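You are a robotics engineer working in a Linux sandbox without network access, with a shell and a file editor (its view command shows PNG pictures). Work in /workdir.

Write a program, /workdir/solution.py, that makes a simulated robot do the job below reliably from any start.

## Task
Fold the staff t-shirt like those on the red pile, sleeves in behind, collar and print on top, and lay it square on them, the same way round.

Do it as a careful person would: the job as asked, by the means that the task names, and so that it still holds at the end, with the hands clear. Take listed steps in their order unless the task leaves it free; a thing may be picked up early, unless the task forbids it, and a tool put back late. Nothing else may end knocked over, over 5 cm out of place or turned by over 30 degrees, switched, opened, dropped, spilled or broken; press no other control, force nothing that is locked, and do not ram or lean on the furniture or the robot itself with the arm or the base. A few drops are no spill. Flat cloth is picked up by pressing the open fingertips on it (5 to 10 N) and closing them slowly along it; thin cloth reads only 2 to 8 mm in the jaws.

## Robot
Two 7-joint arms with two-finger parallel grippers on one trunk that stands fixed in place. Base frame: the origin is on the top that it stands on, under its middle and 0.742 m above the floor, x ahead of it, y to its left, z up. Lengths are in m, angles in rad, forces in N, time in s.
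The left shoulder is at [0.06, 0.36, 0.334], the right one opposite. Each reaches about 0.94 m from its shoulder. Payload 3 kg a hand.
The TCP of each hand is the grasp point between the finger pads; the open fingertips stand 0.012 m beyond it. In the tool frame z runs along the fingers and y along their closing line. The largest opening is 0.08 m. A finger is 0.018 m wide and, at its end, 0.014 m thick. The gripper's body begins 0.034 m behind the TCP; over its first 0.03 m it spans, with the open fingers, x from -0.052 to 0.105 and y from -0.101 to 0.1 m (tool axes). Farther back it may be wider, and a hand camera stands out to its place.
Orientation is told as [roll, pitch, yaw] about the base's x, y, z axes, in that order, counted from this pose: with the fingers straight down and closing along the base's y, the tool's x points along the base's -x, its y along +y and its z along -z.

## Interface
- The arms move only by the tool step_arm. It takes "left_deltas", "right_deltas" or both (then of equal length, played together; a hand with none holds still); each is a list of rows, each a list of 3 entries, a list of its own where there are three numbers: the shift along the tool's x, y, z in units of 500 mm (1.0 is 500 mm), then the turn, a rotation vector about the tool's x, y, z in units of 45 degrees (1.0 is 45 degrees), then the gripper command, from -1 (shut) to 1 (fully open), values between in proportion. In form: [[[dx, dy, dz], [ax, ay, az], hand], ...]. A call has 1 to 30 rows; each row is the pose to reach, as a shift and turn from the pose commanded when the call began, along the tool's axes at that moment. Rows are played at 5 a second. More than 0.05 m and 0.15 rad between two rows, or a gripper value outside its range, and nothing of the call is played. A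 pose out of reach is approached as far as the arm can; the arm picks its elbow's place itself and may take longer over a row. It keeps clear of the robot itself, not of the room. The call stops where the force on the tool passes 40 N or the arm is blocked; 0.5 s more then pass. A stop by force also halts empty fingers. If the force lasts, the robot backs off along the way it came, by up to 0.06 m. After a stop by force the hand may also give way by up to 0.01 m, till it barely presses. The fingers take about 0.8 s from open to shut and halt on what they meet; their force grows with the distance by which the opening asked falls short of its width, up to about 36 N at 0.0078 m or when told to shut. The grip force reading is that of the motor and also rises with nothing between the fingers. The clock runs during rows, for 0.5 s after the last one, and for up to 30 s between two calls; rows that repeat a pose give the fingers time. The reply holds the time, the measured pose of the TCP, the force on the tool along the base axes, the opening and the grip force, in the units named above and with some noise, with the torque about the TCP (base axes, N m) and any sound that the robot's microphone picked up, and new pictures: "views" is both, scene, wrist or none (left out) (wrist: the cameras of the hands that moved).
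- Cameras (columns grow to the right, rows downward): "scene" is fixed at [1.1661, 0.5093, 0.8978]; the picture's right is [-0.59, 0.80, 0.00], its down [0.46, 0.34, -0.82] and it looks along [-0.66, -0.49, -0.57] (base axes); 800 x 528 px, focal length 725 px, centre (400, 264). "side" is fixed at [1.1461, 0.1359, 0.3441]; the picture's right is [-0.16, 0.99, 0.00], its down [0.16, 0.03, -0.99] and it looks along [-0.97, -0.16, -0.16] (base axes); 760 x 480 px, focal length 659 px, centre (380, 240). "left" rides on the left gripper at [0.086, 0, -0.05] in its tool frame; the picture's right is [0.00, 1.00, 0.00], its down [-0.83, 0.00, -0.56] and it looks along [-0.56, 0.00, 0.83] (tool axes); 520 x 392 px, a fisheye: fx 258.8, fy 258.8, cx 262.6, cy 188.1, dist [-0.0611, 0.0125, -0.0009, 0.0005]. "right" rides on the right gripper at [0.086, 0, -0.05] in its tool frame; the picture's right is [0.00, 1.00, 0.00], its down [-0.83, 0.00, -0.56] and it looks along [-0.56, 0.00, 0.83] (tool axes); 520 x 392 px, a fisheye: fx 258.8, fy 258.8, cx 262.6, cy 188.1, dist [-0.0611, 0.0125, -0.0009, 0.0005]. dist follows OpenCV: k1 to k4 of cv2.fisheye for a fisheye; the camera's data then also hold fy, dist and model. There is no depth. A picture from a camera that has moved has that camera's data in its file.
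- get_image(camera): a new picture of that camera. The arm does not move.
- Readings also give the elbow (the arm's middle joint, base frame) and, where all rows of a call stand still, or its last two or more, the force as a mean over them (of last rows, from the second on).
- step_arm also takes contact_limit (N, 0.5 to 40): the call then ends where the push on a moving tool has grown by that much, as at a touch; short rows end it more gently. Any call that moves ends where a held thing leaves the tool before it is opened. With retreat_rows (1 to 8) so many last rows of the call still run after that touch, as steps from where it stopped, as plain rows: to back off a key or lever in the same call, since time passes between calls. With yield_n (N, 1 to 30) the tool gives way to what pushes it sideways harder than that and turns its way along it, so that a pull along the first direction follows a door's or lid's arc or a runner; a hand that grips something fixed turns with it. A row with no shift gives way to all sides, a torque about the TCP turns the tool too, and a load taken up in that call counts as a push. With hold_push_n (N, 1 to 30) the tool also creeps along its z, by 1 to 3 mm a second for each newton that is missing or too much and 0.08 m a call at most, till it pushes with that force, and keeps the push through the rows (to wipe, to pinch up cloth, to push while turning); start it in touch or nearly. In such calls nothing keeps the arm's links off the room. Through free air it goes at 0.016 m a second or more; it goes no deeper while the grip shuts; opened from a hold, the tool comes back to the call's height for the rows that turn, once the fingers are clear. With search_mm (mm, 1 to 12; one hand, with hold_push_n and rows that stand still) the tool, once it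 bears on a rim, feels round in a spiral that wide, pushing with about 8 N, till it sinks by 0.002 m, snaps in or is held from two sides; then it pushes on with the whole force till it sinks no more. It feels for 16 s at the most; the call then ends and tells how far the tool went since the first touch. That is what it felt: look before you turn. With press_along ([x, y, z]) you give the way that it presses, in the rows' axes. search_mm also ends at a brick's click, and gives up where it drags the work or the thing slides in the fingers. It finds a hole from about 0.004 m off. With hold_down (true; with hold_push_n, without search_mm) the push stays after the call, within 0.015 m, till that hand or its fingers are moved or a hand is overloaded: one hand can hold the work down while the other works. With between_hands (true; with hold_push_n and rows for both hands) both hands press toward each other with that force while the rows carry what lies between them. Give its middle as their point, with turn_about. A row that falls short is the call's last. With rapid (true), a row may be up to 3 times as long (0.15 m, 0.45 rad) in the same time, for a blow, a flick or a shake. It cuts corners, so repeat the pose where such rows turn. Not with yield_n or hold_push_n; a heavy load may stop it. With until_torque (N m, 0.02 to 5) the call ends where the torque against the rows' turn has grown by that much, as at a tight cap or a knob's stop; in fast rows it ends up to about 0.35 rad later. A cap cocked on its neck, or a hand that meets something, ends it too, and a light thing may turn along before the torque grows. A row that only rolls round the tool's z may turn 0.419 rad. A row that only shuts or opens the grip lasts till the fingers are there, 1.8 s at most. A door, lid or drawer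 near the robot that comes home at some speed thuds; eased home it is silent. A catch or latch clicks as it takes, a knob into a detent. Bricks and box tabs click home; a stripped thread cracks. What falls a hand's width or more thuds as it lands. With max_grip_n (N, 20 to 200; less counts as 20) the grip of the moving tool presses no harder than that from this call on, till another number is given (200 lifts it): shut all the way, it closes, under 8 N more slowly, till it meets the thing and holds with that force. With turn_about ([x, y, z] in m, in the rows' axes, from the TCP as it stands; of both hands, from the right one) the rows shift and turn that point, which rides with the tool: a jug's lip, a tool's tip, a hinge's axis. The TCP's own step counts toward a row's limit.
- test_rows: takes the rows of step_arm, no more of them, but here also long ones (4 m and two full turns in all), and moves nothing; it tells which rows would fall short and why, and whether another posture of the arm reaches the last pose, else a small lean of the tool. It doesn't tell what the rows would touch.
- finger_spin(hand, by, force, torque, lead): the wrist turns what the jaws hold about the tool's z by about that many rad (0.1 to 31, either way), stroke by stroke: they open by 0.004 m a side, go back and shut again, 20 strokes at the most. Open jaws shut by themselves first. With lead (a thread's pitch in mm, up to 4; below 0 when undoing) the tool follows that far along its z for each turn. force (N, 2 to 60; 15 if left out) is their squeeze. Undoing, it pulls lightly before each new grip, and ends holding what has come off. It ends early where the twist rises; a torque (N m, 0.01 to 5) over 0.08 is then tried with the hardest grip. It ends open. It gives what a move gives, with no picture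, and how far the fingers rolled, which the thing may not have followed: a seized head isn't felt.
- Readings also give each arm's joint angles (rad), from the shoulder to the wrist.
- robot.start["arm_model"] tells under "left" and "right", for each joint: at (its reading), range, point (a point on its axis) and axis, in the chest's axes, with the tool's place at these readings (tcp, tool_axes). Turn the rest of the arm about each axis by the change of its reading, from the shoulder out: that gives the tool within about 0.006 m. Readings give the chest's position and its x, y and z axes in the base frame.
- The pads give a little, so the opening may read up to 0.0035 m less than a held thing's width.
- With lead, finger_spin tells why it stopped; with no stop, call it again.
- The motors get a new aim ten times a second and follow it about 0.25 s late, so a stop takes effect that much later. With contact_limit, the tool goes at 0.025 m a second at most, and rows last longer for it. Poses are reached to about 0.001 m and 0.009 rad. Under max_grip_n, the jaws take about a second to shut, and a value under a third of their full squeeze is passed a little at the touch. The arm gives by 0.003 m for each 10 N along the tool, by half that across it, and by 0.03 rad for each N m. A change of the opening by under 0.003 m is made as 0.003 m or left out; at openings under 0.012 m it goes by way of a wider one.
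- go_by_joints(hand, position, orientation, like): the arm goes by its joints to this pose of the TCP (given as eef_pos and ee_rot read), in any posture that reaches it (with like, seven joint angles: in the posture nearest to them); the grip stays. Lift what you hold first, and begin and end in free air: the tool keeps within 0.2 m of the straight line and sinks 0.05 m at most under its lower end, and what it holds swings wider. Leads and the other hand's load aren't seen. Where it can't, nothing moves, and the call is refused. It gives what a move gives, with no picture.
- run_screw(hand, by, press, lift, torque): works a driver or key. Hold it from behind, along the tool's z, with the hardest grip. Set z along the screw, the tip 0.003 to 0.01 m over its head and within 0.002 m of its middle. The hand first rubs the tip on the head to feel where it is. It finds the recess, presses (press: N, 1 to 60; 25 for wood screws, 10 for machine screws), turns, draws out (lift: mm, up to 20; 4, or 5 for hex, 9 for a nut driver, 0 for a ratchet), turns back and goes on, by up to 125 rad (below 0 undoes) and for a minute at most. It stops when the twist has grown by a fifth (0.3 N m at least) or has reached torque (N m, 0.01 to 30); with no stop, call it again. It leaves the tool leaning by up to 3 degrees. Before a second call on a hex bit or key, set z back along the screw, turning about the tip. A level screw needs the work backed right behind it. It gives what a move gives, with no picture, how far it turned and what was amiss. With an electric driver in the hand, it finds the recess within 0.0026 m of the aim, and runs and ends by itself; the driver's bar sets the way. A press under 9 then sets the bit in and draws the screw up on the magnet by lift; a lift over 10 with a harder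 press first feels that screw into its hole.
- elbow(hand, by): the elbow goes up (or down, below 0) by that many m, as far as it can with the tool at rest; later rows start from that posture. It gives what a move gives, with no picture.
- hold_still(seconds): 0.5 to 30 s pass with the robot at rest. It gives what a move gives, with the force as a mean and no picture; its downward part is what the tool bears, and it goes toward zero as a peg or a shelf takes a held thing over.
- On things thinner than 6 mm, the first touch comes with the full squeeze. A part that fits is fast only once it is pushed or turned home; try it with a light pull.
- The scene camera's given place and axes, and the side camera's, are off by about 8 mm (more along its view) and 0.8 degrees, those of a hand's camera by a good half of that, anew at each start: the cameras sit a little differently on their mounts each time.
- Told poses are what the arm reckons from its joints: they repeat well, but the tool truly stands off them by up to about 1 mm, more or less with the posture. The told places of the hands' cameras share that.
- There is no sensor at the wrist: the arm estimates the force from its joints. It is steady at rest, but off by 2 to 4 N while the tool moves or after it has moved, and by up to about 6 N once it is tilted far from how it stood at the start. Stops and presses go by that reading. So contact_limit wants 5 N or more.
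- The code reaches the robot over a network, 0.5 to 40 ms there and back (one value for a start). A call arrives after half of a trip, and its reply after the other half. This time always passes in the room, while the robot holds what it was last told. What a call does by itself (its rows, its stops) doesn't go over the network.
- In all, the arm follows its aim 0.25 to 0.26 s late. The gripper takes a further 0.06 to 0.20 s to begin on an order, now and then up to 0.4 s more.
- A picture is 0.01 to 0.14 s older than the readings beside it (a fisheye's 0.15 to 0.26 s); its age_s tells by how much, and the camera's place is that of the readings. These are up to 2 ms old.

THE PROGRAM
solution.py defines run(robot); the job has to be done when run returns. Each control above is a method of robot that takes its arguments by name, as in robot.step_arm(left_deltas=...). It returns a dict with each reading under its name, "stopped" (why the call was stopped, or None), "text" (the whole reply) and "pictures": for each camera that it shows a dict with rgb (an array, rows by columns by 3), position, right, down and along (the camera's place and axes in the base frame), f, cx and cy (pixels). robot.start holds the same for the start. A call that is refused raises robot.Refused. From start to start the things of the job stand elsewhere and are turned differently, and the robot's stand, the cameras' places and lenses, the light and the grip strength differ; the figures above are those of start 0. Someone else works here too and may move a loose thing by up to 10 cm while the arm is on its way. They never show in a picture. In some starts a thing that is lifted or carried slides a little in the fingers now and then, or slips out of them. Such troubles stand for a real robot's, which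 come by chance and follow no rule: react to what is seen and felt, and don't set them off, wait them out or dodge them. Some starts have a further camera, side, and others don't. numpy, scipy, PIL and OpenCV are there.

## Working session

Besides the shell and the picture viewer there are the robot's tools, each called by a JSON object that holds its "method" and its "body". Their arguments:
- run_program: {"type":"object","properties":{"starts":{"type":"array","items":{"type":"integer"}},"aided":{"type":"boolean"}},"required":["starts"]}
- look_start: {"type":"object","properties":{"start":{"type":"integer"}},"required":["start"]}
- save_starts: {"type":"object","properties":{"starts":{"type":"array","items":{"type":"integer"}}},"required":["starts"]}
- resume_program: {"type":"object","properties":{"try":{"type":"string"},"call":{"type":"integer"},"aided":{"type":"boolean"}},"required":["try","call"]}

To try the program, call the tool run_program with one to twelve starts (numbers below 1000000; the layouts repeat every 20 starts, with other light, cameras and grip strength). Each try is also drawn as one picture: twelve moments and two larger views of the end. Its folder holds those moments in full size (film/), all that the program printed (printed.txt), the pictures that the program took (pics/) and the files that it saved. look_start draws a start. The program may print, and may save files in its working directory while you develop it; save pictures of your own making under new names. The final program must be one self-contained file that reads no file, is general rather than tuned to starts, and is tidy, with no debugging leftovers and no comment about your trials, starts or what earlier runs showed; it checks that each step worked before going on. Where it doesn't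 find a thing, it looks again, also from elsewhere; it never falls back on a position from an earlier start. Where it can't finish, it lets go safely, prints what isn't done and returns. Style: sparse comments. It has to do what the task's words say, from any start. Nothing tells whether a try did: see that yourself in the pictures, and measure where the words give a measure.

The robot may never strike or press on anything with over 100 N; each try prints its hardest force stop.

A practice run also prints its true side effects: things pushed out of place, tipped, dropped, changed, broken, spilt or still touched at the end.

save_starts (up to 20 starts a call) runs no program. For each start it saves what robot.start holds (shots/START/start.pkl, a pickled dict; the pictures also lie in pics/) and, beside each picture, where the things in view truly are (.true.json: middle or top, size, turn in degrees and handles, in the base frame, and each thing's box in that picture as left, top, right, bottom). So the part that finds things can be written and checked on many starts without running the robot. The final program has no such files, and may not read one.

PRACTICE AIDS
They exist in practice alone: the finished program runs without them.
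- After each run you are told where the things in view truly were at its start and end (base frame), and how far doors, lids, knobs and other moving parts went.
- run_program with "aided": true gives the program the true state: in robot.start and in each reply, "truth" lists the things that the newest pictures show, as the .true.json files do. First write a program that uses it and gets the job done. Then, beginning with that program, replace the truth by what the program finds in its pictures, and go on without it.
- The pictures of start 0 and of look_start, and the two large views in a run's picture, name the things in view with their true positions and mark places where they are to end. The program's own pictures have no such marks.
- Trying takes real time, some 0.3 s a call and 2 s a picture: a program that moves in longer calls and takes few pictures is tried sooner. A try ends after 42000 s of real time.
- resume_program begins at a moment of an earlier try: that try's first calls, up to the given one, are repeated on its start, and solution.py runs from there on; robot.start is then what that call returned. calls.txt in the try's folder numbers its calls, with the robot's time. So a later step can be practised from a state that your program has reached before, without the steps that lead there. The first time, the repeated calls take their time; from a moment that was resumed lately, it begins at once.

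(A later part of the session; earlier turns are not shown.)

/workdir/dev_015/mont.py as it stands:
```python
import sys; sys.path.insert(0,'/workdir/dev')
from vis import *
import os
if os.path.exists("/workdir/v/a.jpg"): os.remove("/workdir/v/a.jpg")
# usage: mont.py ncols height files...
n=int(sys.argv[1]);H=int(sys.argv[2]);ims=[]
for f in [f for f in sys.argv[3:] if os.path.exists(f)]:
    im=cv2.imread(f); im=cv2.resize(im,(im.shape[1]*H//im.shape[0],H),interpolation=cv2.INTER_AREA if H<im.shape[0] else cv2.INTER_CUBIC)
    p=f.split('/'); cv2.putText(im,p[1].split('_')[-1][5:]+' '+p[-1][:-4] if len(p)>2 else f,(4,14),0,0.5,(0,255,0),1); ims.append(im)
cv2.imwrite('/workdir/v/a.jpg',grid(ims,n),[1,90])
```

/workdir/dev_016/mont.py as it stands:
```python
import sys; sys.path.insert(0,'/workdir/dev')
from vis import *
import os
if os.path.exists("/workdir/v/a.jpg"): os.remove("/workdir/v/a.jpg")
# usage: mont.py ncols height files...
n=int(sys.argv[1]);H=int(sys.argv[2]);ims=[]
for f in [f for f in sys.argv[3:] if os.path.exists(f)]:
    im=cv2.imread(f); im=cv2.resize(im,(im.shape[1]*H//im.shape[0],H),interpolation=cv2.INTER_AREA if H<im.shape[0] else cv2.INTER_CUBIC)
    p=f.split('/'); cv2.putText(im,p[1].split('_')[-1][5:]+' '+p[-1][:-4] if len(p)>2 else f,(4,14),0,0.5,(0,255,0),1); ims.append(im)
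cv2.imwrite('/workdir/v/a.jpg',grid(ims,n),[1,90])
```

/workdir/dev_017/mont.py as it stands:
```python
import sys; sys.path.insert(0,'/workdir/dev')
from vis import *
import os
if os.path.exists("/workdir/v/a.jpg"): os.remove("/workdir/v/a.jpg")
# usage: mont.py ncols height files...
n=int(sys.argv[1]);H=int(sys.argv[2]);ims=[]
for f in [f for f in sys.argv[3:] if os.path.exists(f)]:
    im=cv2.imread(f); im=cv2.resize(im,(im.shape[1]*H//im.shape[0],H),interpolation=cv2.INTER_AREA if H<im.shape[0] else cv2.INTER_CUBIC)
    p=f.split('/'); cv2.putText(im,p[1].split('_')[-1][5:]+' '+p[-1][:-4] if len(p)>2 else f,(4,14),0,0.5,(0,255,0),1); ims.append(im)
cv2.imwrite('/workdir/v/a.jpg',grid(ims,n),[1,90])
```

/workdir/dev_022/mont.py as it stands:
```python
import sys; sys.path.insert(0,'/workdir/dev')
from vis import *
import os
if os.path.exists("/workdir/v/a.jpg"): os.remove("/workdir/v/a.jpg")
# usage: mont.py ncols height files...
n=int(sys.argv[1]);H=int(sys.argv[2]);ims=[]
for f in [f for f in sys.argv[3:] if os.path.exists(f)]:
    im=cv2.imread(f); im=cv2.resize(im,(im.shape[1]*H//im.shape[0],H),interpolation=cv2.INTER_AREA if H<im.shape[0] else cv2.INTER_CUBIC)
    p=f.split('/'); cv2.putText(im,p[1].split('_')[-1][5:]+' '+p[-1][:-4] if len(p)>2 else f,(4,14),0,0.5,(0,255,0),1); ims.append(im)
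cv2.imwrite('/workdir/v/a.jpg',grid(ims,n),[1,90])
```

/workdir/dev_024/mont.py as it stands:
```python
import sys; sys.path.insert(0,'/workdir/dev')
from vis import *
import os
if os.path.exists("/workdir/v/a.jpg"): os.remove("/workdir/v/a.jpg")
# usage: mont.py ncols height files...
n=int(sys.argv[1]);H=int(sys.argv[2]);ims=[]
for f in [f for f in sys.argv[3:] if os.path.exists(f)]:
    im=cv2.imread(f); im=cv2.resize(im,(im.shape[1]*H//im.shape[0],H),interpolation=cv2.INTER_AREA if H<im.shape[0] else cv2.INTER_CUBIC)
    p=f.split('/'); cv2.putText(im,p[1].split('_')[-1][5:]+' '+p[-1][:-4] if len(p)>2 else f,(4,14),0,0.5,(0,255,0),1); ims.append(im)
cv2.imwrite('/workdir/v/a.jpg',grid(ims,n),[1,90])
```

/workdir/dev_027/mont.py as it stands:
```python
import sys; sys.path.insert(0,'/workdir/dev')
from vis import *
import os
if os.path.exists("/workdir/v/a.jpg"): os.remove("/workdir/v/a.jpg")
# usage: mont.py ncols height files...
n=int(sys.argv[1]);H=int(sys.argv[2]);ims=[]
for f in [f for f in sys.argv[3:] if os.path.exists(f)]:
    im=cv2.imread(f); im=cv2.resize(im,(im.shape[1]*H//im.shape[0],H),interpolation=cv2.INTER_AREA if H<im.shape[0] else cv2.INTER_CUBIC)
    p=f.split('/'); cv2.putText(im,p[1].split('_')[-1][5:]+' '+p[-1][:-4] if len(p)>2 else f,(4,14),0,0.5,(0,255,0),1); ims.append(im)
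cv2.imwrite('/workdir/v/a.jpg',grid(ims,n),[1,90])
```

```bash
cd /workdir && cat dev/plan.py dev/hooks.py dev/spy.py dev/fake.py dev/sum.sh dev/t_cover2.py dev/resume.py
```

```text
VAR={}  #dev
CREASE = 0.143
SHOULDER_GRIP = 0.195
SHOULDER_DROP = 0.057


def awkward(hand, p, mast=0.21):
    """How hard it is for a hand to work above a point: too near or far, or by the mast or the other arm."""
    p, own = p * LEVEL, SHOULDER[hand] * LEVEL
    reach, across = length(p - own), length(p - SHOULDER[OTHER[hand]] * LEVEL)
    past = own + unit(p - own) * np.clip(-unit(p - own) @ own, 0, reach)[..., None]
    return (0.5 * excess(0.30 - reach) + 3 * excess(0.23 - reach) + 3 * excess(reach - 0.74)
            + 3 * excess(mast - length(p)) + 3 * excess(0.14 - length(past))
            + 0.3 * excess(0.31 - across) + 3 * excess(0.25 - across))


def kept_clear(hand, p):
    for centre, room in ((0, 0.2), (SHOULDER[hand], 0.26), (SHOULDER[OTHER[hand]], 0.31)):
        away = (p - centre) * LEVEL
        p = p + unit(away) * excess(room - length(away))
    return p


def blocked(p):
    return excess(0.075 - length(p * LEVEL)) + sum(excess(0.11 - length((p - s) * LEVEL)) for s in SHOULDER.values())


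def overhang(brink, p):
    over = np.maximum(brink.local(p)[0], -0.1 - brink.local(p)[1])
    return excess(over + 0.015) + 0.03 * excess(over + 0.1) + blocked(p)


def overlap(pile, p):
    return excess(0.02 - pile_gap(pile, p)) + 0.03 * excess(0.08 - pile_gap(pile, p))


def best_site(cost, degrees, height):
    x, y, angle = (m.ravel() for m in np.meshgrid(np.arange(0.08, 0.62, 0.01), np.arange(-0.28, 0.385, 0.01),
                                                  np.radians(np.arange(*degrees, 5.0))))
    sites = Frame(np.stack([x, y, np.full_like(x, height)], -1), angle)
    costs = cost(sites)
    return Frame(sites.origin[costs.argmin()], angle[costs.argmin()])


def halving_site(pile, brink):
    """Where the neck of the halved shirt is to lie; its right side may rest on the pile."""
    def cost(site):
        total = awkward("right", site(0.06, CREASE)) + awkward("left", site(0.31, CREASE))
        total += sum(awkward(h, site(along, SIDE[h] * SHOULDER_GRIP)) for h in HANDS for along in (0.055, 0.35))
        total += sum(overhang(brink, site(0, across)) + 0.5 * overlap(pile, site(0, across)) for across in (0, 0.08))
        for across, on_table, off_pile in ((-0.23, 0.3, 0.1), (-0.12, 1, 0.2), (0.04, 2, 1), (0.14, 3, 3), (0.23, 1, 1)):
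            for p in (site(along, across) for along in (0.04, 0.19, 0.345)):
                total += on_table * overhang(brink, p) + off_pile * overlap(pile, p)
        return total

    return best_site(cost, (-10, 71), pile.origin[2])


def spreading_site(pile, brink):
    """Where the neck is to land, and the way of the sweep."""
    def cost(site):
        total = awkward("left", site(0.11, 0.17)) + awkward("right", site(-0.015, -0.2)) + awkward("right", site(0.3, -0.33))
        total += 2 * excess(0.095 - pile_gap(pile, site(-0.033, -0.2))) + 0.5 * overhang(brink, site(0.44, -0.42))
        total += sum(0.5 * awkward("left", site(*p), mast=0.165) for p in ((-0.11, 0.2), (-0.03, 0.215), (0.17, 0.25)))
        total += sum(blocked(site(-0.14, across)) for across in np.linspace(-0.4, 0.1, 11))
        for p in ((-0.03, -0.23), (-0.05, -0.06), (0, 0.09), (0.155, 0.195)):
            total += 3 * overhang(brink, site(*p)) + 2 * overlap(pile, site(*p))
        for p in ((0.17, 0.27), (0.21, 0.1), (0.25, -0.05), (0.28, -0.2)):
            total += 0.4 * overhang(brink, site(*p))
        return total + 0.1 * overlap(pile, site(0.06, -0.3))

    return best_site(cost, (-15, 21), pile.origin[2])


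LIMB_RADII = np.array([0.04, 0.04, 0.04, 0.03, 0.06, 0.065, 0.055, 0.085, 0.07, 0.07, 0.08, 0.07])
PALM = np.array([(x, s * y, z) for s in (1, -1) for x, y, z in (
    (-0.052, 0.02, -0.042), (0.105, 0.02, -0.034), (0.025, 0.1, -0.034), (-0.025, 0.1, -0.034), (-0.025, 0.06, -0.034))])
TILTS = 0.1 * np.array([(x, y, 0) for x in range(-16, 17) for y in range(-16, 17) if np.hypot(x, y) <= 16])
SWAY = 0.25 * length(TILTS[:, None] - TILTS) ** 2


def limbs(hand, p, turn):
    """Spheres along an arm with its elbow up, and the distance from its shoulder to its wrist."""
    x, y, z = np.moveaxis(turn, -1, 0)
    shoulder = SHOULDER[hand]
    back = shoulder - (p - 0.207 * z)
    wrist = p - 0.207 * z + 0.088 * unit(back - z * np.sum(back * z, -1, keepdims=True))
    span, way = length(wrist - shoulder), unit(wrist - shoulder)
    cos = np.clip((span ** 2 - 0.0475) / (0.654 * span), -1, 1)[..., None]
    elbow = shoulder + 0.327 * (cos * way + np.sqrt(1 - cos ** 2) * unit(UP - way * way[..., 2:]))
    spheres = [p - 0.065 * z + s * y for s in (-0.07, 0, 0.07)] + [p - 0.06 * z + 0.086 * x]
    spheres += [p - s * z for s in (0.14, 0.207, 0.25)] + [wrist + s * (elbow - wrist) for s in (0, 0.33, 0.66, 1)]
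    return np.stack(spheres + [(elbow + shoulder) / 2], -2), span


def strain(hand, p, turns, pile, other=None):
    spheres, span = limbs(hand, p, turns)
    cost = 0.4 * excess(0.3 - span) + excess(0.25 - span) + 3 * excess(0.22 - span) + excess(span - 0.68) + 3 * excess(span - 0.71)
    cost += excess(LIMB_RADII + 0.05 - length(spheres * LEVEL)).max(-1)
    for h, shoulder in SHOULDER.items():
        gap = spheres - shoulder
        gap[..., 2] = excess(gap[..., 2])
        cost += excess(LIMB_RADII + 0.11 - length(gap))[..., :7 if h == hand else None].max(-1)
    cost += excess(LIMB_RADII + 0.165 - length(spheres - SHOULDER[OTHER[hand]] * [1, 0.86, 1])).max(-1)
    palm = p + np.swapaxes(turns @ PALM.T, -1, -2)
    floor = pile.origin[2] + np.interp(pile_gap(pile, palm), [0.02, 0.04], [PILE_HEIGHT, 0]) if pile else 0
    cost += 5 * excess(floor + 0.018 - palm[..., 2]).max(-1)
    if other is not None:
        gaps = length(spheres[..., None, :] - limbs(OTHER[hand], *other[:2])[0])
        gap = (gaps - LIMB_RADII[:, None] - LIMB_RADII).min((-1, -2))
        cost += 0.5 * excess(0.085 - gap) + 2 * excess(0.065 - gap)
    return cost


def best_pair(options, pile, standing):
    """From {hand: (position, orientations, their costs)}, the orientations that suit both arms."""
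    chosen, poses = {}, {h: None if h in options else standing[h] for h in HANDS}
    for hand in list(options) * len(options):
        p, turns, cost = options[hand]
        chosen[hand] = np.argmin(cost + strain(hand, p, turns, pile, poses[OTHER[hand]]))
        poses[hand] = (p, turns[chosen[hand]])
    return chosen


def leaning_path(hand, path, others, pile):
    """Poses along a path of (position, yaw, tilt), leant smoothly so that the arm is strained least."""
    total, layers = 0.25 * length(TILTS) ** 2, []
    for (p, yaw, tilt), other, weight in zip(path, others, [1] * (len(path) - 1) + [3]):
        moves = total + SWAY
        turns = spin(TILTS + tilt) @ down(yaw)
        cost = 0.04 * length(TILTS) ** 2 + excess(length(TILTS + tilt) - 1.7) + strain(hand, p, turns, pile, other)
        total = (moves.min(1) if layers else total) + weight * cost
        layers.append((p, turns, moves.argmin(1)))
    poses, i = [], total.argmin()
    for p, turns, before in layers[::-1]:
        poses, i = [(p, turns[i])] + poses, before[i]
    return poses

XS=[(.36,.183),(.405,.124),(.311,.008),(.412,.079),(.311,-.072),(.421,-.047),(.391,.128),(.398,-.067),(.376,.064),(.424,.104),(.314,.011),(.383,.114),(.333,.055),(.396,.184),(.352,.025),(.374,.199),(.303,.069),(.3,-.039),(.444,.007),(.495,.132)]  #dev
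ATTEMPTS=3
def dev_setup(robot):
    n=robot.shirt and int(np.argmin(length(np.array(XS)-robot.shirt['centre'][:2])))
    VAR.clear()
    f={11:'sticks out',12:'not as long'}.get(n)
    if f: VAR['force']=f
    log(n,VAR)


import json as _json, time as _time, traceback as _tb
_LOG=open('log.txt','w')
def log(*a):
    print(*[np.round(x,4).tolist() if isinstance(x,(np.ndarray,float)) else x for x in a],file=_LOG,flush=True)
class Spy:
    def __init__(s,robot): s._r=robot; s.start=robot.start; s.Refused=robot.Refused; s.n=0; s.truth=robot.start.get('truth'); s.shirt=None; s.note(robot.start)
    def note(s,r):
        for t in r.get('truth') or []:
            if t['name']=='staff t-shirt': s.shirt=t; log('   truth',t)
            elif t['centre'][2]>.015 and (t['centre'],t['yaw'])!=s.__dict__.get('pile'): s.pile=(t['centre'],t['yaw']); log('   pile',dict(centre=t['centre'],yaw=t['yaw']))
    def __getattr__(s,name):
        def call(**k):
            t0=_time.time(); s.n+=1
            try: r=getattr(s._r,name)(**k)
            except s.Refused as e: log('#',s.n,name,'REFUSED',e); raise
            for c,v in (r.get('pictures') or {}).items():
                cv2.imwrite(f'c{s.n:03d}_{c}.png',v['rgb'][...,::-1])
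                _json.dump({k:(x.tolist() if isinstance(x,np.ndarray) else x) for k,x in v.items() if k!='rgb'},open(f'c{s.n:03d}_{c}.json','w'))
            extra=[l for l in r['text'].split('\n') if not l.startswith(('left_','right_','chest','time_s','left joints allow','right joints allow','stops so far','stopped in'))]
            fn=[f.name for f in _tb.extract_stack() if f.filename==__file__ and f.name not in('call','move','run','test','fits','go')][-2:]
            if 'left_eef_pos' in r and name!='test_rows':
                log('#',s.n,'/'.join(fn),'t',r['time_s'],*[f"{h[0]}{np.round(r[h+'_eef_pos'],3).tolist()} w{r[h+'_gripper_width']}" for h in HANDS if h+'_deltas' in k or k.get('hand')==h],list(r.get('pictures') or '') or '',r['stopped'] or '',extra or '')
                log('   state',*[(r[h+'_joint angles'],r[h+'_force']) for h in HANDS],'real',round(_time.time()-t0,1))
            else: log('#',s.n,'/'.join(fn),name,extra)
            s.note(r)
            return r
        return call
_run=run
def run(robot):
    try: _run(Spy(robot))
    except Exception: log(_tb.format_exc()); print('EXC')
# kinematic dry run with a rough IK: catches exceptions, over-long rows, joint limits
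import sys,pickle,json,os,glob,numpy as np,cv2
sys.path.insert(0,'/workdir/dev'); import vis
from scipy.spatial.transform import Rotation as Rot
from scipy.optimize import least_squares
R0=np.diag([-1.,1,-1])
def rod(a,t):
    K=np.array([[0,-a[2],a[1]],[a[2],0,-a[0]],[-a[1],a[0],0]]); return np.eye(3)+np.sin(t)*K+(1-np.cos(t))*K@K
def fk(m,q):
    R=np.eye(3);t=np.zeros(3);A=[];P=[]
    for a,p,d in zip(m['axis'],m['point'],q-np.array(m['at'])):
        a=np.array(a)/np.linalg.norm(a);p=np.array(p)+[0,0,.334];A.append(R@a);P.append(R@p+t)
        r=rod(a,d); t=t+R@(p-r@p); R=R@r
    p=R@(np.array(m['tcp'])+[0,0,.334])+t;A=np.array(A);P=np.array(P)
    return p,R@np.array(m['tool_axes']).T,np.vstack([np.cross(A,p-P).T,A.T]),P
def ik(m,q,p,R):
    lo,hi=np.array(m['range']).T;lo[3]=.55;mid=(lo+hi)/2
    for i in range(25):
        a,b,J,_=fk(m,q);e=np.r_[p-a,Rot.from_matrix(R@b.T).as_rotvec()]
        u=(q-mid)/(hi-mid); W=np.diag(np.maximum(1-u**4,.01)); Ji=W@J.T@np.linalg.inv(J@W@J.T+2e-4*np.eye(6))
        dq=Ji@e+(np.eye(7)-Ji@J)@(-.05*u**5-.02*u*[0,0,1,0,0,0,0])*(i<8); q=np.clip(q+dq/max(1,abs(dq).max()/.2),lo,hi)
        if i>8 and np.linalg.norm(e)<1e-3: break
    return q,np.linalg.norm(e[:3]),np.linalg.norm(e[3:])
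class Fake:
    class Refused(Exception): pass
    def __init__(s,n):
        s.start=pickle.load(open(f'/workdir/shots/{n}/start.pkl','rb')); s.start['truth']=json.load(open(f'/workdir/shots/{n}/pics/000_scene.true.json'))['things']
        s.st=dict(s.start); s.st.pop('truth'); s.st['pictures']={}; s.n=0; s.q={h:np.array(s.start[h+'_joint angles']) for h in('left','right')}; s.z=s.start['truth'][1]['foot_top_z'][0]-.02
        s.src=[vis.load(glob.glob(f'/workdir/runs/00[89]_start{n}')[0]+'/c001_'+h) for h in('left','right')]
    def pose(s,h): return np.array(s.st[h+'_eef_pos']),Rot.from_euler('xyz',s.st[h+'_ee_rot']).as_matrix()@R0
    def pic(s,h):
        c=dict(s.start['pictures'][h]);p,R=s.pose(h);c['position']=p+R@solution.CAMERA_AT;c['right'],c['down'],c['along']=(R@solution.CAMERA_AXES).T
        v,u=np.indices((392,520));x,y=(u-c['cx'])/c['f'],(v-c['cy'])/c['fy'];td=np.hypot(x,y)+1e-9;t=td.copy()
        for i in range(6): t=td/np.polyval([*c['dist'][::-1],1],t*t)
        d=np.stack([np.sin(t)*x/td,np.sin(t)*y/td,np.cos(t)],-1)@np.array([c['right'],c['down'],c['along']])
        P=c['position']+d*((c['position'][2]-.01)/np.maximum(-d[...,2],1e-3))[...,None];src=s.src[1];uv=vis.project(src,P).astype('f')
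        c['rgb']=cv2.remap(src['rgb'],uv[...,0],uv[...,1],1);return c
    def step_arm(s,rapid=False,**k):
        s.n+=1; s.st['pictures']={}; s.st['stopped']=None
        for h in('left','right'):
            rows=k.get(h+'_deltas')
            if not rows: continue
            assert len(rows)<=30; json.dumps(rows)
            p,R=s.pose(h)
            d=np.array([[0,0,0]]+[r[0] for r in rows])*.5; w=Rot.from_rotvec(np.array([[0,0,0]]+[r[1] for r in rows])*np.pi/4)
            m=3 if rapid else 1
            assert np.linalg.norm(np.diff(d,axis=0),axis=1).max()<=.05*m and (w[:-1].inv()*w[1:]).magnitude().max()<=.15*m
            assert all(abs(r[2])<=1 for r in rows); bad=[]
            for i in range(1,len(d)):
                s.q[h],e,f=ik(s.start['arm_model'][h],s.q[h],p+R@d[i],R@w[i].as_matrix())
                if e>.005 or f>.03: bad.append((i,round(e,3),round(f,2),np.round(p+R@d[i],2).tolist(),np.round(s.q[h],1).tolist()))
            if bad: print('  IK',s.n,[f.name for f in __import__('traceback').extract_stack()][3:-4],h,len(bad),*map(str,max(bad,key=lambda b:b[1]+.1*b[2])))
            e=p+R@d[-1]
            if k.get('contact_limit') or k.get('hold_push_n'): e[2]=s.z+.016; s.st['stopped']='touch' if k.get('contact_limit') else None
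            s.st[h+'_eef_pos']=list(e); s.st[h+'_ee_rot']=list(Rot.from_matrix(R@w[-1].as_matrix()@R0).as_euler('xyz')); n=len(rows)
            s.st[h+'_gripper_width']=max(.005,(rows[-1][2]+1)*.04); s.st[h+'_joint angles']=np.round(s.q[h],2).tolist()
            if k.get('views') in('both','wrist'): s.st['pictures'][h]=s.pic(h)
        s.st['time_s']+=n*.2+.5
        return dict(s.st)
    def get_image(s,camera): s.n+=1; return dict(s.st,pictures={camera:s.pic(camera) if camera in s.q else s.start['pictures'][camera]})
    def hold_still(s,seconds): s.n+=1; return dict(s.st)
os.makedirs('/tmp/fk',exist_ok=True); os.chdir('/tmp/fk'); sys.path.insert(0,'/workdir')
import solution,time
if os.path.exists('/workdir/dev/patch.py'): exec(open('/workdir/dev/patch.py').read())
for n in sys.argv[1:]:
    t=time.time(); f=Fake(n); solution.run(f); print(n,round(f.st['time_s']),f.n,round(time.time()-t,1))
for d in $(ls -d runs/$1_start* | sort -V); do echo -n "${d#*start}: "; grep -E '^(slope|span|SETBACK|MISSED|hem|slid|insist|Traceback)|passed its limit|REFUSED|blocked' $d/log.txt | sed -E 's/^# ([0-9]+) (\S+).*(limit at [0-9]+ N|REFUSED|blocked).*/!!\1 \2 \3/; s/^insist the [a-z ]*(\[[^]]*\]|[0-9.]+).*/\1/; s/^(hem \[[^]]*\]).*/\1/; s/SETBACK/\n   SB/; s/0\./\./g' | cut -c1-70 | tr '\n' ';' | sed 's/;   SB/\n   SB/g'; echo; done
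import sys,pickle,os; sys.path.insert(0,'/workdir/dev')
from state import *
G=pickle.load(open('/workdir/dev/geo.pkl','rb'))
if not os.path.exists('/tmp/sites.pkl'):
    pickle.dump({s:[(f.origin,f.angle) for p,b in [(Frame(po,pa),Frame(bo,ba))] for f in (spreading_site(p,b),halving_site(p,b),p)] for s,(po,pa,bo,ba) in G.items()},open('/tmp/sites.pkl','wb'))
S=pickle.load(open('/tmp/sites.pkl','rb'))
v=View(load('/workdir/runs/028_start107/c001_right.png'))
def overhead(hand,target,height,yaw=None,k=.12):
    ahead = toward(bearing(hand, target) if yaw is None else yaw)
    reach = (target - SHOULDER[hand]) * LEVEL
    place = kept_clear(hand, target + height * UP - unit(reach) * excess(length(reach) - 0.56))
    p, turn = camera_pose(place, target + k * height * ahead, np.cross(UP, ahead))
    v.position=place; v.axes=turn@CAMERA_AXES
def margin(pts,z=0):
    seen=~np.isnan(v.read('cloth',GRID[::2,::2]+z*UP)); D=(ndimage.distance_transform_edt(seen)-ndimage.distance_transform_edt(~seen))*CELL*2
    return ' '.join('%2.0f'%x for x in 100*lookup(D,CORNER+(np.array(pts)-CORNER)/2))
for s in '20 41 42 44 45 26 27 48 49 30 38 59'.split():
    run,half,pile=(Frame(*x) for x in S[s]); site=Frame(run(.013,.005),run.angle-.33); out=[]
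    for k,H,tw in ((.12,.46,0),(.22,.48,.6)):
        for h in HANDS:
            t=site(0.03,-0.01); b=bearing(h,t); overhead(h,t,H,b+np.clip(site.angle-b,-tw,tw),k)
            out+=[h[0],margin([site(.04,.21),site(.04,-.23),site(-.06,0)])]
        t=half(.18,.07) if tw else half(.17,.03); h=min(HANDS,key=lambda h:abs(length((t-SHOULDER[h])*LEVEL)-.4)); overhead(h,t,H,None,k)
        out+=['half',h[0],margin([half(-.02,.08),half(.37,.16),half(.3,-.06)])]
        overhead('right',pile.origin,.5,None,k); out+=['pile',margin(pile([-.18,-.18,.18,.18],[-.14,.14,.14,-.14]),.05),'||']
    print(s,*out)
# resume.py run start 'VAR dict' 'code': builds a solution.py that restores the job's state and runs the code
import sys,subprocess; sys.path.insert(0,'/workdir/dev')
from state import *
run,s,var,code=sys.argv[1:5]; d,L,trim,pile=state(run,s)
ns=[int(n) for n in re.findall(r'# (\d+) look/photo',L)[:4]]
b=find_brink([view(d,n,h,trim) for n,h in zip([ns[0]]+ns,('left','right','right','right','left'))],pile)
o,a=re.findall(r'\nspread (\[.*?\]) (\S+)',L)[0]
body=f'''
def run(robot):
    VAR.update({var}); job=Job(robot); A=job.arms
    job.trim={{h:np.array(v) for h,v in { {h:v.tolist() for h,v in trim.items()} }.items()}}
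    job.pile=Frame({pile.origin.tolist()},{pile.angle}); job.table=job.pile.origin[2]; job.brink=Frame({b.origin.tolist()},{b.angle})
    r=Frame({o},np.radians({a})); site=Frame(r(.013,.005),r.angle-.33); half=halving_site(job.pile,job.brink)
    {code}
'''
open('/workdir/solution.py','w').write(''.join(open(f'/workdir/dev/{n}.py').read() for n in('motion','sight','plan','job'))+body+open('/workdir/dev/spy.py').read())
```

```bash
cd /workdir && grep -n "def slide_pile" -A22 dev_027/job.py; grep -vE "^   (state|truth)" runs/028_start137/log.txt | cut -c1-260 | sed -n 15,50p
```

```text
220:    def slide_pile(self, hand, distance, tilt):
221-        """The open fingertips push the pile sideways, towards the other hand."""
222-        way = -SIDE[hand] * self.pile.l
223-        turn = spin(tilt * np.cross(way, UP)) @ down(heading(-way))
224-        edge = self.pile(up=0.022) - (PILE_SIZE[1] / 2 + 0.016) * way
225-        self.go(*self.route({hand: (edge - 0.04 * way + 0.16 * UP, *yaw_and_tilt(turn))}), **FAST)
226-        self.arms.move({hand: (edge - 0.04 * way + 0.08 * UP, turn)}, {hand: (edge - 0.04 * way,), "step": 0.012},
227-                       {hand: (edge + distance * way,), "step": 0.008}, views='both')
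228-        self.go({hand: (self.arms.place(hand) - 0.035 * way + 0.015 * UP,)})
229-        expected = Frame(self.pile.origin + distance * way, self.pile.angle)
230-        views = self.look({"right": self.overhead("right", expected(0.03, 0, PILE_HEIGHT), 0.44)})
231-        pile = find_pile(views, self.table, expected(PILE_PRINT))
232-        log('slid',distance,pile and np.array([*self.pile.local(pile.origin),np.degrees(wrap(pile.angle-self.pile.angle))]))  #dev
233-        self.pile_shift += self.pile.local((pile or expected).origin)[1]
234-        self.pile = pile or expected
235-        self.look({})
236-
237-    def fetch_pile(self):
238-        """A pile whose far corner is out of the left hand's reach is brought nearer until the job is done."""
239-        beyond = length((self.pile(0.147, -0.14) - SHOULDER["left"]) * LEVEL) - 0.945
240-        if beyond > 0.075:
241-            self.slide_pile("right", beyond, 0.2)
242-
# 8 look/photograph t 29.6 l[0.54, -0.031, 0.34] w0.0799 r[0.36, -0.69, 0.36] w0.0799 ['scene', 'right', 'left']  
# 9 look/raise_elbows t 31.0 r[0.36, -0.69, 0.36] w0.0799   ['right hand out of reach, approached as far as the arm can: row 1']
pinch {'left': ([0.536, -0.017, -0.005], -2.83, 0.0, 0.0, 0.0)}
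# 10 pinch_tip/pinch t 33.6 l[0.537, -0.017, 0.145] w0.0799   
# 11 pinch_tip/pinch t 34.9 l[0.536, -0.017, 0.037] w0.0599   
# 12 pinch/touch t 37.3 l[0.537, -0.016, 0.01] w0.0599  stopped in row 9 (left hand): the force on the tool changed by as much as was asked; the commanded pose now lies on the row's line, as far along as the tool got 
# 13 pinch/set_jaws t 39.8 l[0.536, -0.017, 0.01] w0.0048 ['scene', 'left']  
# 14 hang/look t 40.6 r[0.36, -0.69, 0.36] w0.0799   
# 15 take_diagonal/hang t 46.8 l[0.377, 0.001, 1.039] w0.0041   
# 16 fetch_pile/push_pile t 50.0 r[0.835, -0.442, 0.178] w0.0799   
# 17 fetch_pile/push_pile t 51.9 r[0.835, -0.44, 0.102] w0.0244   ['right hand out of reach, approached as far as the arm can: row 3 (row 3: the arm is stretched; short by 0.005 m and 0.017 rad)']
# 18 fetch_pile/push_pile t 52.8 r[0.833, -0.439, 0.095] w0.0244   ['right hand out of reach, approached as far as the arm can: row 2 (row 2: the arm is stretched; short by 0.008 m and 0.0 rad)']
# 19 fetch_pile/push_pile t 53.7 r[0.832, -0.439, 0.086] w0.0244   ['right hand out of reach, approached as far as the arm can: row 2 (row 2: the arm is stretched; short by 0.009 m and 0.0 rad)']
# 20 fetch_pile/push_pile t 54.6 r[0.831, -0.439, 0.078] w0.0244 ['scene', 'right']  ['right hand out of reach, approached as far as the arm can: row 2 (row 2: the arm is stretched; short by 0.009 m and 0.0 rad)']
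# 21 fetch_pile/push_pile t 56.1 r[0.831, -0.439, 0.074] w0.0244 ['scene', 'right']  ['right hand out of reach, approached as far as the arm can: row 1 (row 1: the arm is stretched; short by 0.006 m and 0.0 rad)']
# 22 fetch_pile/push_pile t 56.9 r[0.83, -0.439, 0.07] w0.0244 ['scene', 'right']  ['right hand out of reach, approached as far as the arm can: row 1 (row 1: the arm is stretched; short by 0.005 m and 0.0 rad)']
# 23 fetch_pile/push_pile t 57.6 r[0.83, -0.439, 0.069] w0.0244 ['scene', 'right']  ['right hand out of reach, approached as far as the arm can: row 1 (row 1: the arm is stretched; short by 0.004 m and 0.0 rad)']
# 24 fetch_pile/push_pile t 58.4 r[0.83, -0.44, 0.07] w0.0244   ['right hand out of reach, approached as far as the arm can: row 1 (row 1: the arm is stretched; short by 0.037 m and 0.0 rad)']
SETBACK 0 a pose was out of reach
# 25 regroup/set_jaws t 59.7 r[0.83, -0.44, 0.07] w0.0799   
# 26 hang/look t 63.4 r[0.361, -0.691, 0.36] w0.0799   
# 27 take_diagonal/hang t 64.9 l[0.377, 0.002, 1.039] w0.0041   
# 28 fetch_pile/push_pile t 68.1 r[0.835, -0.442, 0.177] w0.0799   
# 29 fetch_pile/push_pile t 70.0 r[0.835, -0.44, 0.101] w0.0252   ['right hand out of reach, approached as far as the arm can: row 3 (row 3: the arm is stretched; short by 0.005 m and 0.017 rad)']
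# 30 fetch_pile/push_pile t 70.9 r[0.833, -0.439, 0.094] w0.0252   ['right hand out of reach, approached as far as the arm can: row 2 (row 2: the arm is stretched; short by 0.007 m and 0.0 rad)']
# 31 fetch_pile/push_pile t 71.8 r[0.832, -0.44, 0.087] w0.0252   ['right hand out of reach, approached as far as the arm can: row 2 (row 2: the arm is stretched; short by 0.009 m and 0.0 rad)']
# 32 fetch_pile/push_pile t 72.7 r[0.832, -0.439, 0.084] w0.0252 ['scene', 'right']  ['right hand out of reach, approached as far as the arm can: row 1 (row 1: the arm is stretched; short by 0.006 m and 0.0 rad)']
# 33 fetch_pile/push_pile t 73.7 r[0.831, -0.439, 0.077] w0.0252 ['scene', 'right']  ['right hand out of reach, approached as far as the arm can: row 2 (row 2: the arm is stretched; short by 0.009 m and 0.0 rad)']
# 34 fetch_pile/push_pile t 74.4 r[0.831, -0.439, 0.073] w0.0252 ['scene', 'right']  ['right hand out of reach, approached as far as the arm can: row 1 (row 1: the arm is stretched; short by 0.005 m and 0.0 rad)']
# 35 fetch_pile/push_pile t 75.3 r[0.83, -0.439, 0.07] w0.0252 ['scene', 'right']  ['right hand out of reach, approached as far as the arm can: row 1 (row 1: the arm is stretched; short by 0.004 m and 0.0 rad)']
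# 36 fetch_pile/push_pile t 76.1 r[0.83, -0.439, 0.07] w0.0252   ['right hand out of reach, approached as far as the arm can: row 1 (row 1: the arm is stretched; short by 0.037 m and 0.0 rad)']
SETBACK 1 a pose was out of reach
# 37 regroup/set_jaws t 77.2 r[0.83, -0.44, 0.07] w0.0795   
# 38 hang/look t 80.8 r[0.36, -0.692, 0.359] w0.0795   
# 39 take_diagonal/hang t 82.4 l[0.377, 0.002, 1.039] w0.0041   
# 40 fetch_pile/push_pile t 85.7 r[0.835, -0.442, 0.176] w0.0795   
```

```bash
cd /workdir && sh dev/sum.sh 028; cat dev/state.py dev/patch.py dev/fin.py dev/end.py
```

```text
97: slid [.0, .004, -.226] [-.003, .031, 9.668];span .7096;slope .4163;hem [.052, .242];[.0, .0];[.0031, .0144];.007;[.0062, .0097];[.011, .011, -.0035, .0165];slid [-.018, -.002, -1.279] [-.018, -.002, -1.279];
100: span .7021;slope .4209;hem [.04, .219];[.0, .0];[.0034, .0127];.001;[.0033, .0093];[.017, .005, -.0025, .0215];
104: span .7072;slope .4152;MISSED left;hem [.062, .238];[.0, .0];[.0081, .0134];.007;[.0038, .0076];[.02, .014, .0025, .0185];
105: slid [.008, .008, -1.166] [-.001, .055, 15.055];span .6925;slope .4414;hem [.081, .189];[.009, .001];[.0126, .001];.008;[.0138, .0079];[.019, .007, -.0025, .0125];slid [-.018, .007, -2.89] [-.018, .007, -2.89];
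106: span .7105;slope .8475;
   SB 0 the collar does not lie open;
   SB 1 the collar does not lie open;
   SB 2 the shirt is not in view;
107: slid [.004, .004, -.725] [.002, .024, 6.343];span .6985;slope .4221;hem [.071, .244];[.0, .0];[.0219, .0121];.011;MISSED right;[.0242, .0065];[.017, .008, .0025, .0175];slid [-.015, .003, -.165] [-.015, .003, -.165];
110: slid [.004, .005, -.978] [.001, .028, 7.018];span .691;slope .4396;hem [.062, .199];[.0, .0];[.0185, .0013];.011;[.0216, .0106];[.016, .015, .0035, .0165];slid [-.016, -.001, -.828] [-.016, -.001, -.828];
111: span .7024;slope .4388;hem [.057, .256];[.0, .0];[.0055, .0217];.01;[.0209, .0236];[.022, .008, -.0085, .0225];
   SB 0 FORCED the shirt sticks out over the pile;span .437;span .7464;
   SB 1 the shirt did not spread out;!!128 pinch/touch limit at 46 N;span .6123;span .7521;
   SB 2 the shirt did not spread out;
112: span .7026;slope .4354;hem [.063, .243];[.0, .0];[.0015, .0134];.002;
   SB 0 FORCED the halved shirt is not as long as the pile;span .4464;span .7163;slope .3191;!!88 go_by_joints REFUSED;hem [.042, .225];[.0, .0];[.0014, .0179];.004;[.0042, .0011];[.014, .002, .0305, .0105];
118: slid [.004, .003, -1.091] [.003, .02, 4.965];span .6965;slope .4737;!!34 go_by_joints REFUSED;hem [.059, .218];[.0, .0];[.0009, .0087];.011;[.001, .0003];[.021, .02, .0095, .0225];slid [-.01, .005, .083] [-.01, .005, .083];
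125: slid [.004, .009, -1.576] [-.005, .054, 14.549];span .6914;slope .4518;hem [.062, .213];[.0, .0];[.0027, .0073];.001;[.0, .0082];[.025, .006, .0165, .0165];slid [-.017, .002, .072] [-.017, .002, .072];
137: 
   SB 0 a pose was out of reach;
   SB 1 a pose was out of reach;
   SB 2 a pose was out of reach;
# state.py: job state and views of a logged try
import sys,re,glob,numpy as np
sys.path.insert(0,'/workdir/dev')
from vis import load,grid
src=''.join(open(f'/workdir/dev/{n}.py').read() for n in ('motion','sight','plan'))
log=lambda *a:None
exec(src)
array=np.array
def state(run,s):
    d=f'/workdir/runs/{run}_start{s}'; L=open(d+'/log.txt').read()
    t=re.findall(r'\ntrim (\{.*?\}) (.*)',L)[0]; trim=eval(t[0]); ps=eval('['+t[1].replace(') (','), (')+']')
    pile=Frame((ps[0][0]+ps[1][0])/2,heading(toward(np.radians(ps[0][1]))+toward(np.radians(ps[1][1]))))
    pile.origin[2]=eval(re.findall(r'\nspread (\[.*?\])',L)[0])[2]
    return d,L,trim,pile
def view(d,n,h,trim): return View(load(f'{d}/c{int(n):03d}_{h}.png'),trim[h])
def starts(run): return sorted((d.split('start')[1] for d in glob.glob(f'/workdir/runs/{run}_start*')),key=int)
S=solution
S.lowest_corner=lambda v,a:np.array([.39,.02,.29])
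S.find_collar=lambda m,e:(e,[e(-.016+np.arange(70)*.0025*.45,s*(.08+np.arange(70)*.0025*.89))*S.LEVEL for s in(1,-1)])
def patched(name,**fake):
    o=getattr(S.Job,name)
    def f(s,*a):
        old={k:getattr(S,k) for k in fake}
        for k,v in fake.items(): setattr(S,k,(lambda v,n:lambda *a:v(n))(v,s.folded))
        try: return o(s,*a)
        finally:
            for k,v in old.items(): setattr(S,k,v)
    setattr(S.Job,name,f)
patched('take_crease',run_out=lambda n:np.array([.2]),rim_and_horns=lambda n:(np.array([n(-.016,.08)*S.LEVEL]),[0]),find_print=lambda n:n(.24)*S.LEVEL,loose_cloth=lambda n:1)
patched('look_at_collar',loose_cloth=lambda n:1)
patched('check_pile',find_print=lambda n:n(.24)*S.LEVEL,sides=lambda n:(0,0,*np.array([[.14],[.14],[.17],[.18]])))
Fake.elbow=lambda s,**k:dict(s.st)
Fake.go_by_joints=lambda s,**k:dict(s.st)
S.find_hem=lambda c,s:np.array([.04,.22])
if os.environ.get('FAR'):
    _lp=S.Job.locate_pile
    def lp(s):
        _lp(s); d=np.array([.105,-.027,0]); s.pile.origin+=d; s.brink.origin+=d
        S.find_pile=lambda v,t,near,fit=0:None
    S.Job.locate_pile=lp
# fin.py run half|end|hem [starts]: rectified views with the true pile box -> v/a.jpg   (env K = which occurrence, default first)
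import sys,re,ast,glob,os; sys.path.insert(0,'dev')
from vis import *; from ortho import ortho; from pick import *
run,what=sys.argv[1:3]; ims=[]; K=int(os.environ.get('K',0))
for s in sys.argv[3:] or sorted((d.split('start')[1] for d in glob.glob(f'runs/{run}_start*')),key=int):
  try:
    d=f'runs/{run}_start{s}'; L=open(d+'/log.txt').read()
    def photo(upto,at): 
        n=int(re.findall(r'# (\d+) look/photo',L[:upto])[-1]); return min(glob.glob(f'{d}/c{n:03d}_[lr]*.png'),key=lambda f:np.linalg.norm(load(f)['position'][:2]-np.array(at)[:2])+9*(abs(load(f)['position'][1])>.62))
    where=lambda key:[m.start() for m in re.finditer(key,L)][K]
    if what=='end':
        k=where('insist the shirt is not in the middle|SETBACK 1 the shirt is not in view'); P=eval(re.findall(r'pile (\{.*\})',L[:k])[-1])
        im=ortho(photo(k,P['centre']),P['centre'],np.radians(P['yaw']-90),.05,(.24,.2),box=[(.372,.286)])
    else:
        k=where('\nhorn'); o,a=re.findall(r'\nhalve (\[.*?\]) (\S+)',L[:k])[-1]; o=np.array(eval(o)); a=np.radians(float(a))
        if what=='half': o=np.array(eval(re.findall(r'\nhem \[.*?\] (\[.*?\])',L[:k])[-1]))
        f=photo(k,o) if what=='half' else pick(run,'halve',-1,'right',s)[0]
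        im=ortho(f,o+.17*np.array([np.cos(a),np.sin(a),0]),a,.005,(.24,.32),box=[(.34,.286),(.34,.46)])
    cv2.putText(im,s,(5,25),0,.9,(0,255,0),2); ims.append(im)
  except Exception as e: print(s,repr(e))
cv2.imwrite('v/a.jpg',grid(ims,4 if what=='end' else 3)[...,::-1],[1,90])
# end.py run [starts]: true corners (cm) in the true pile frame at the first check, thickness
import sys,re,ast,json,glob,numpy as np; sys.path.insert(0,'dev')
from pick import truths
run=sys.argv[1]
for s in sys.argv[2:] or sorted((d.split('start')[1] for d in glob.glob(f'runs/{run}_start*')),key=int):
    d=f'runs/{run}_start{s}'; L=open(d+'/log.txt').read()
    if 'middle of the pile' not in L: continue
    m=re.findall(r'   pile (.*)',L[:L.index('middle of the pile')])[::-1]
    P=ast.literal_eval(m[0]) if m else {'centre':[.355,-.071,.023],'yaw':103} if s=='26' else [t for t in json.load(open(f'shots/{int(s)%20}/pics/000_scene.true.json'))['things'] if t['name'].startswith('folded')][0]
    a=np.radians(P['yaw']-90); R=np.array([[np.cos(a),np.sin(a),0],[-np.sin(a),np.cos(a),0],[0,0,1]]); T=truths(d)
    n=int(re.findall(r'# (\d+) look/photo',L[:L.index('middle of the pile')])[-1]); t=T[n]
    f=lambda p:'(%5.1f,%5.1f,%3.1f)'%tuple(100*(R@(np.array(p)-P['centre'])-[0,0,.01]))
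    print(s,*re.findall(r"'t': (\S+), 'lean': ([\d.]+)",L)[:1],*map(f,t['corners']),'N',f(t['neck']),'C',f(t['centre']),'top %.1f'%(100*(t['top_z']-P['centre'][2]-.01)))
    print('     ',*[n+f(c) for n,c in zip(('H0','H1','S2','S3'),t['own_corners'])])
```

```bash
cd /workdir && ls runs/028_start137 | head -50 | tr '\n' ' '; python3 dev/mont.py 2 400 runs/028_start137/c020_scene.png runs/028_start137/c001_right.png runs/028_start105/c001_scene.png runs/028_start105/c001_right.png
```

```text
c001_left.json c001_left.png c001_right.json c001_right.png c001_scene.json c001_scene.png c002_left.json c002_left.png c002_right.json c002_right.png c002_scene.json c002_scene.png c003_left.json c003_left.png c003_right.json c003_right.png c003_scene.json c003_scene.png c004_left.json c004_left.png c004_right.json c004_right.png c004_scene.json c004_scene.png c006_left.json c006_left.png c006_right.json c006_right.png c006_scene.json c006_scene.png c008_left.json c008_left.png c008_right.json c008_right.png c008_scene.json c008_scene.png c013_left.json c013_left.png c013_scene.json c013_scene.png c020_right.json c020_right.png c020_scene.json c020_scene.png c021_right.json c021_right.png c021_scene.json c021_scene.png c022_right.json c022_right.png 
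```

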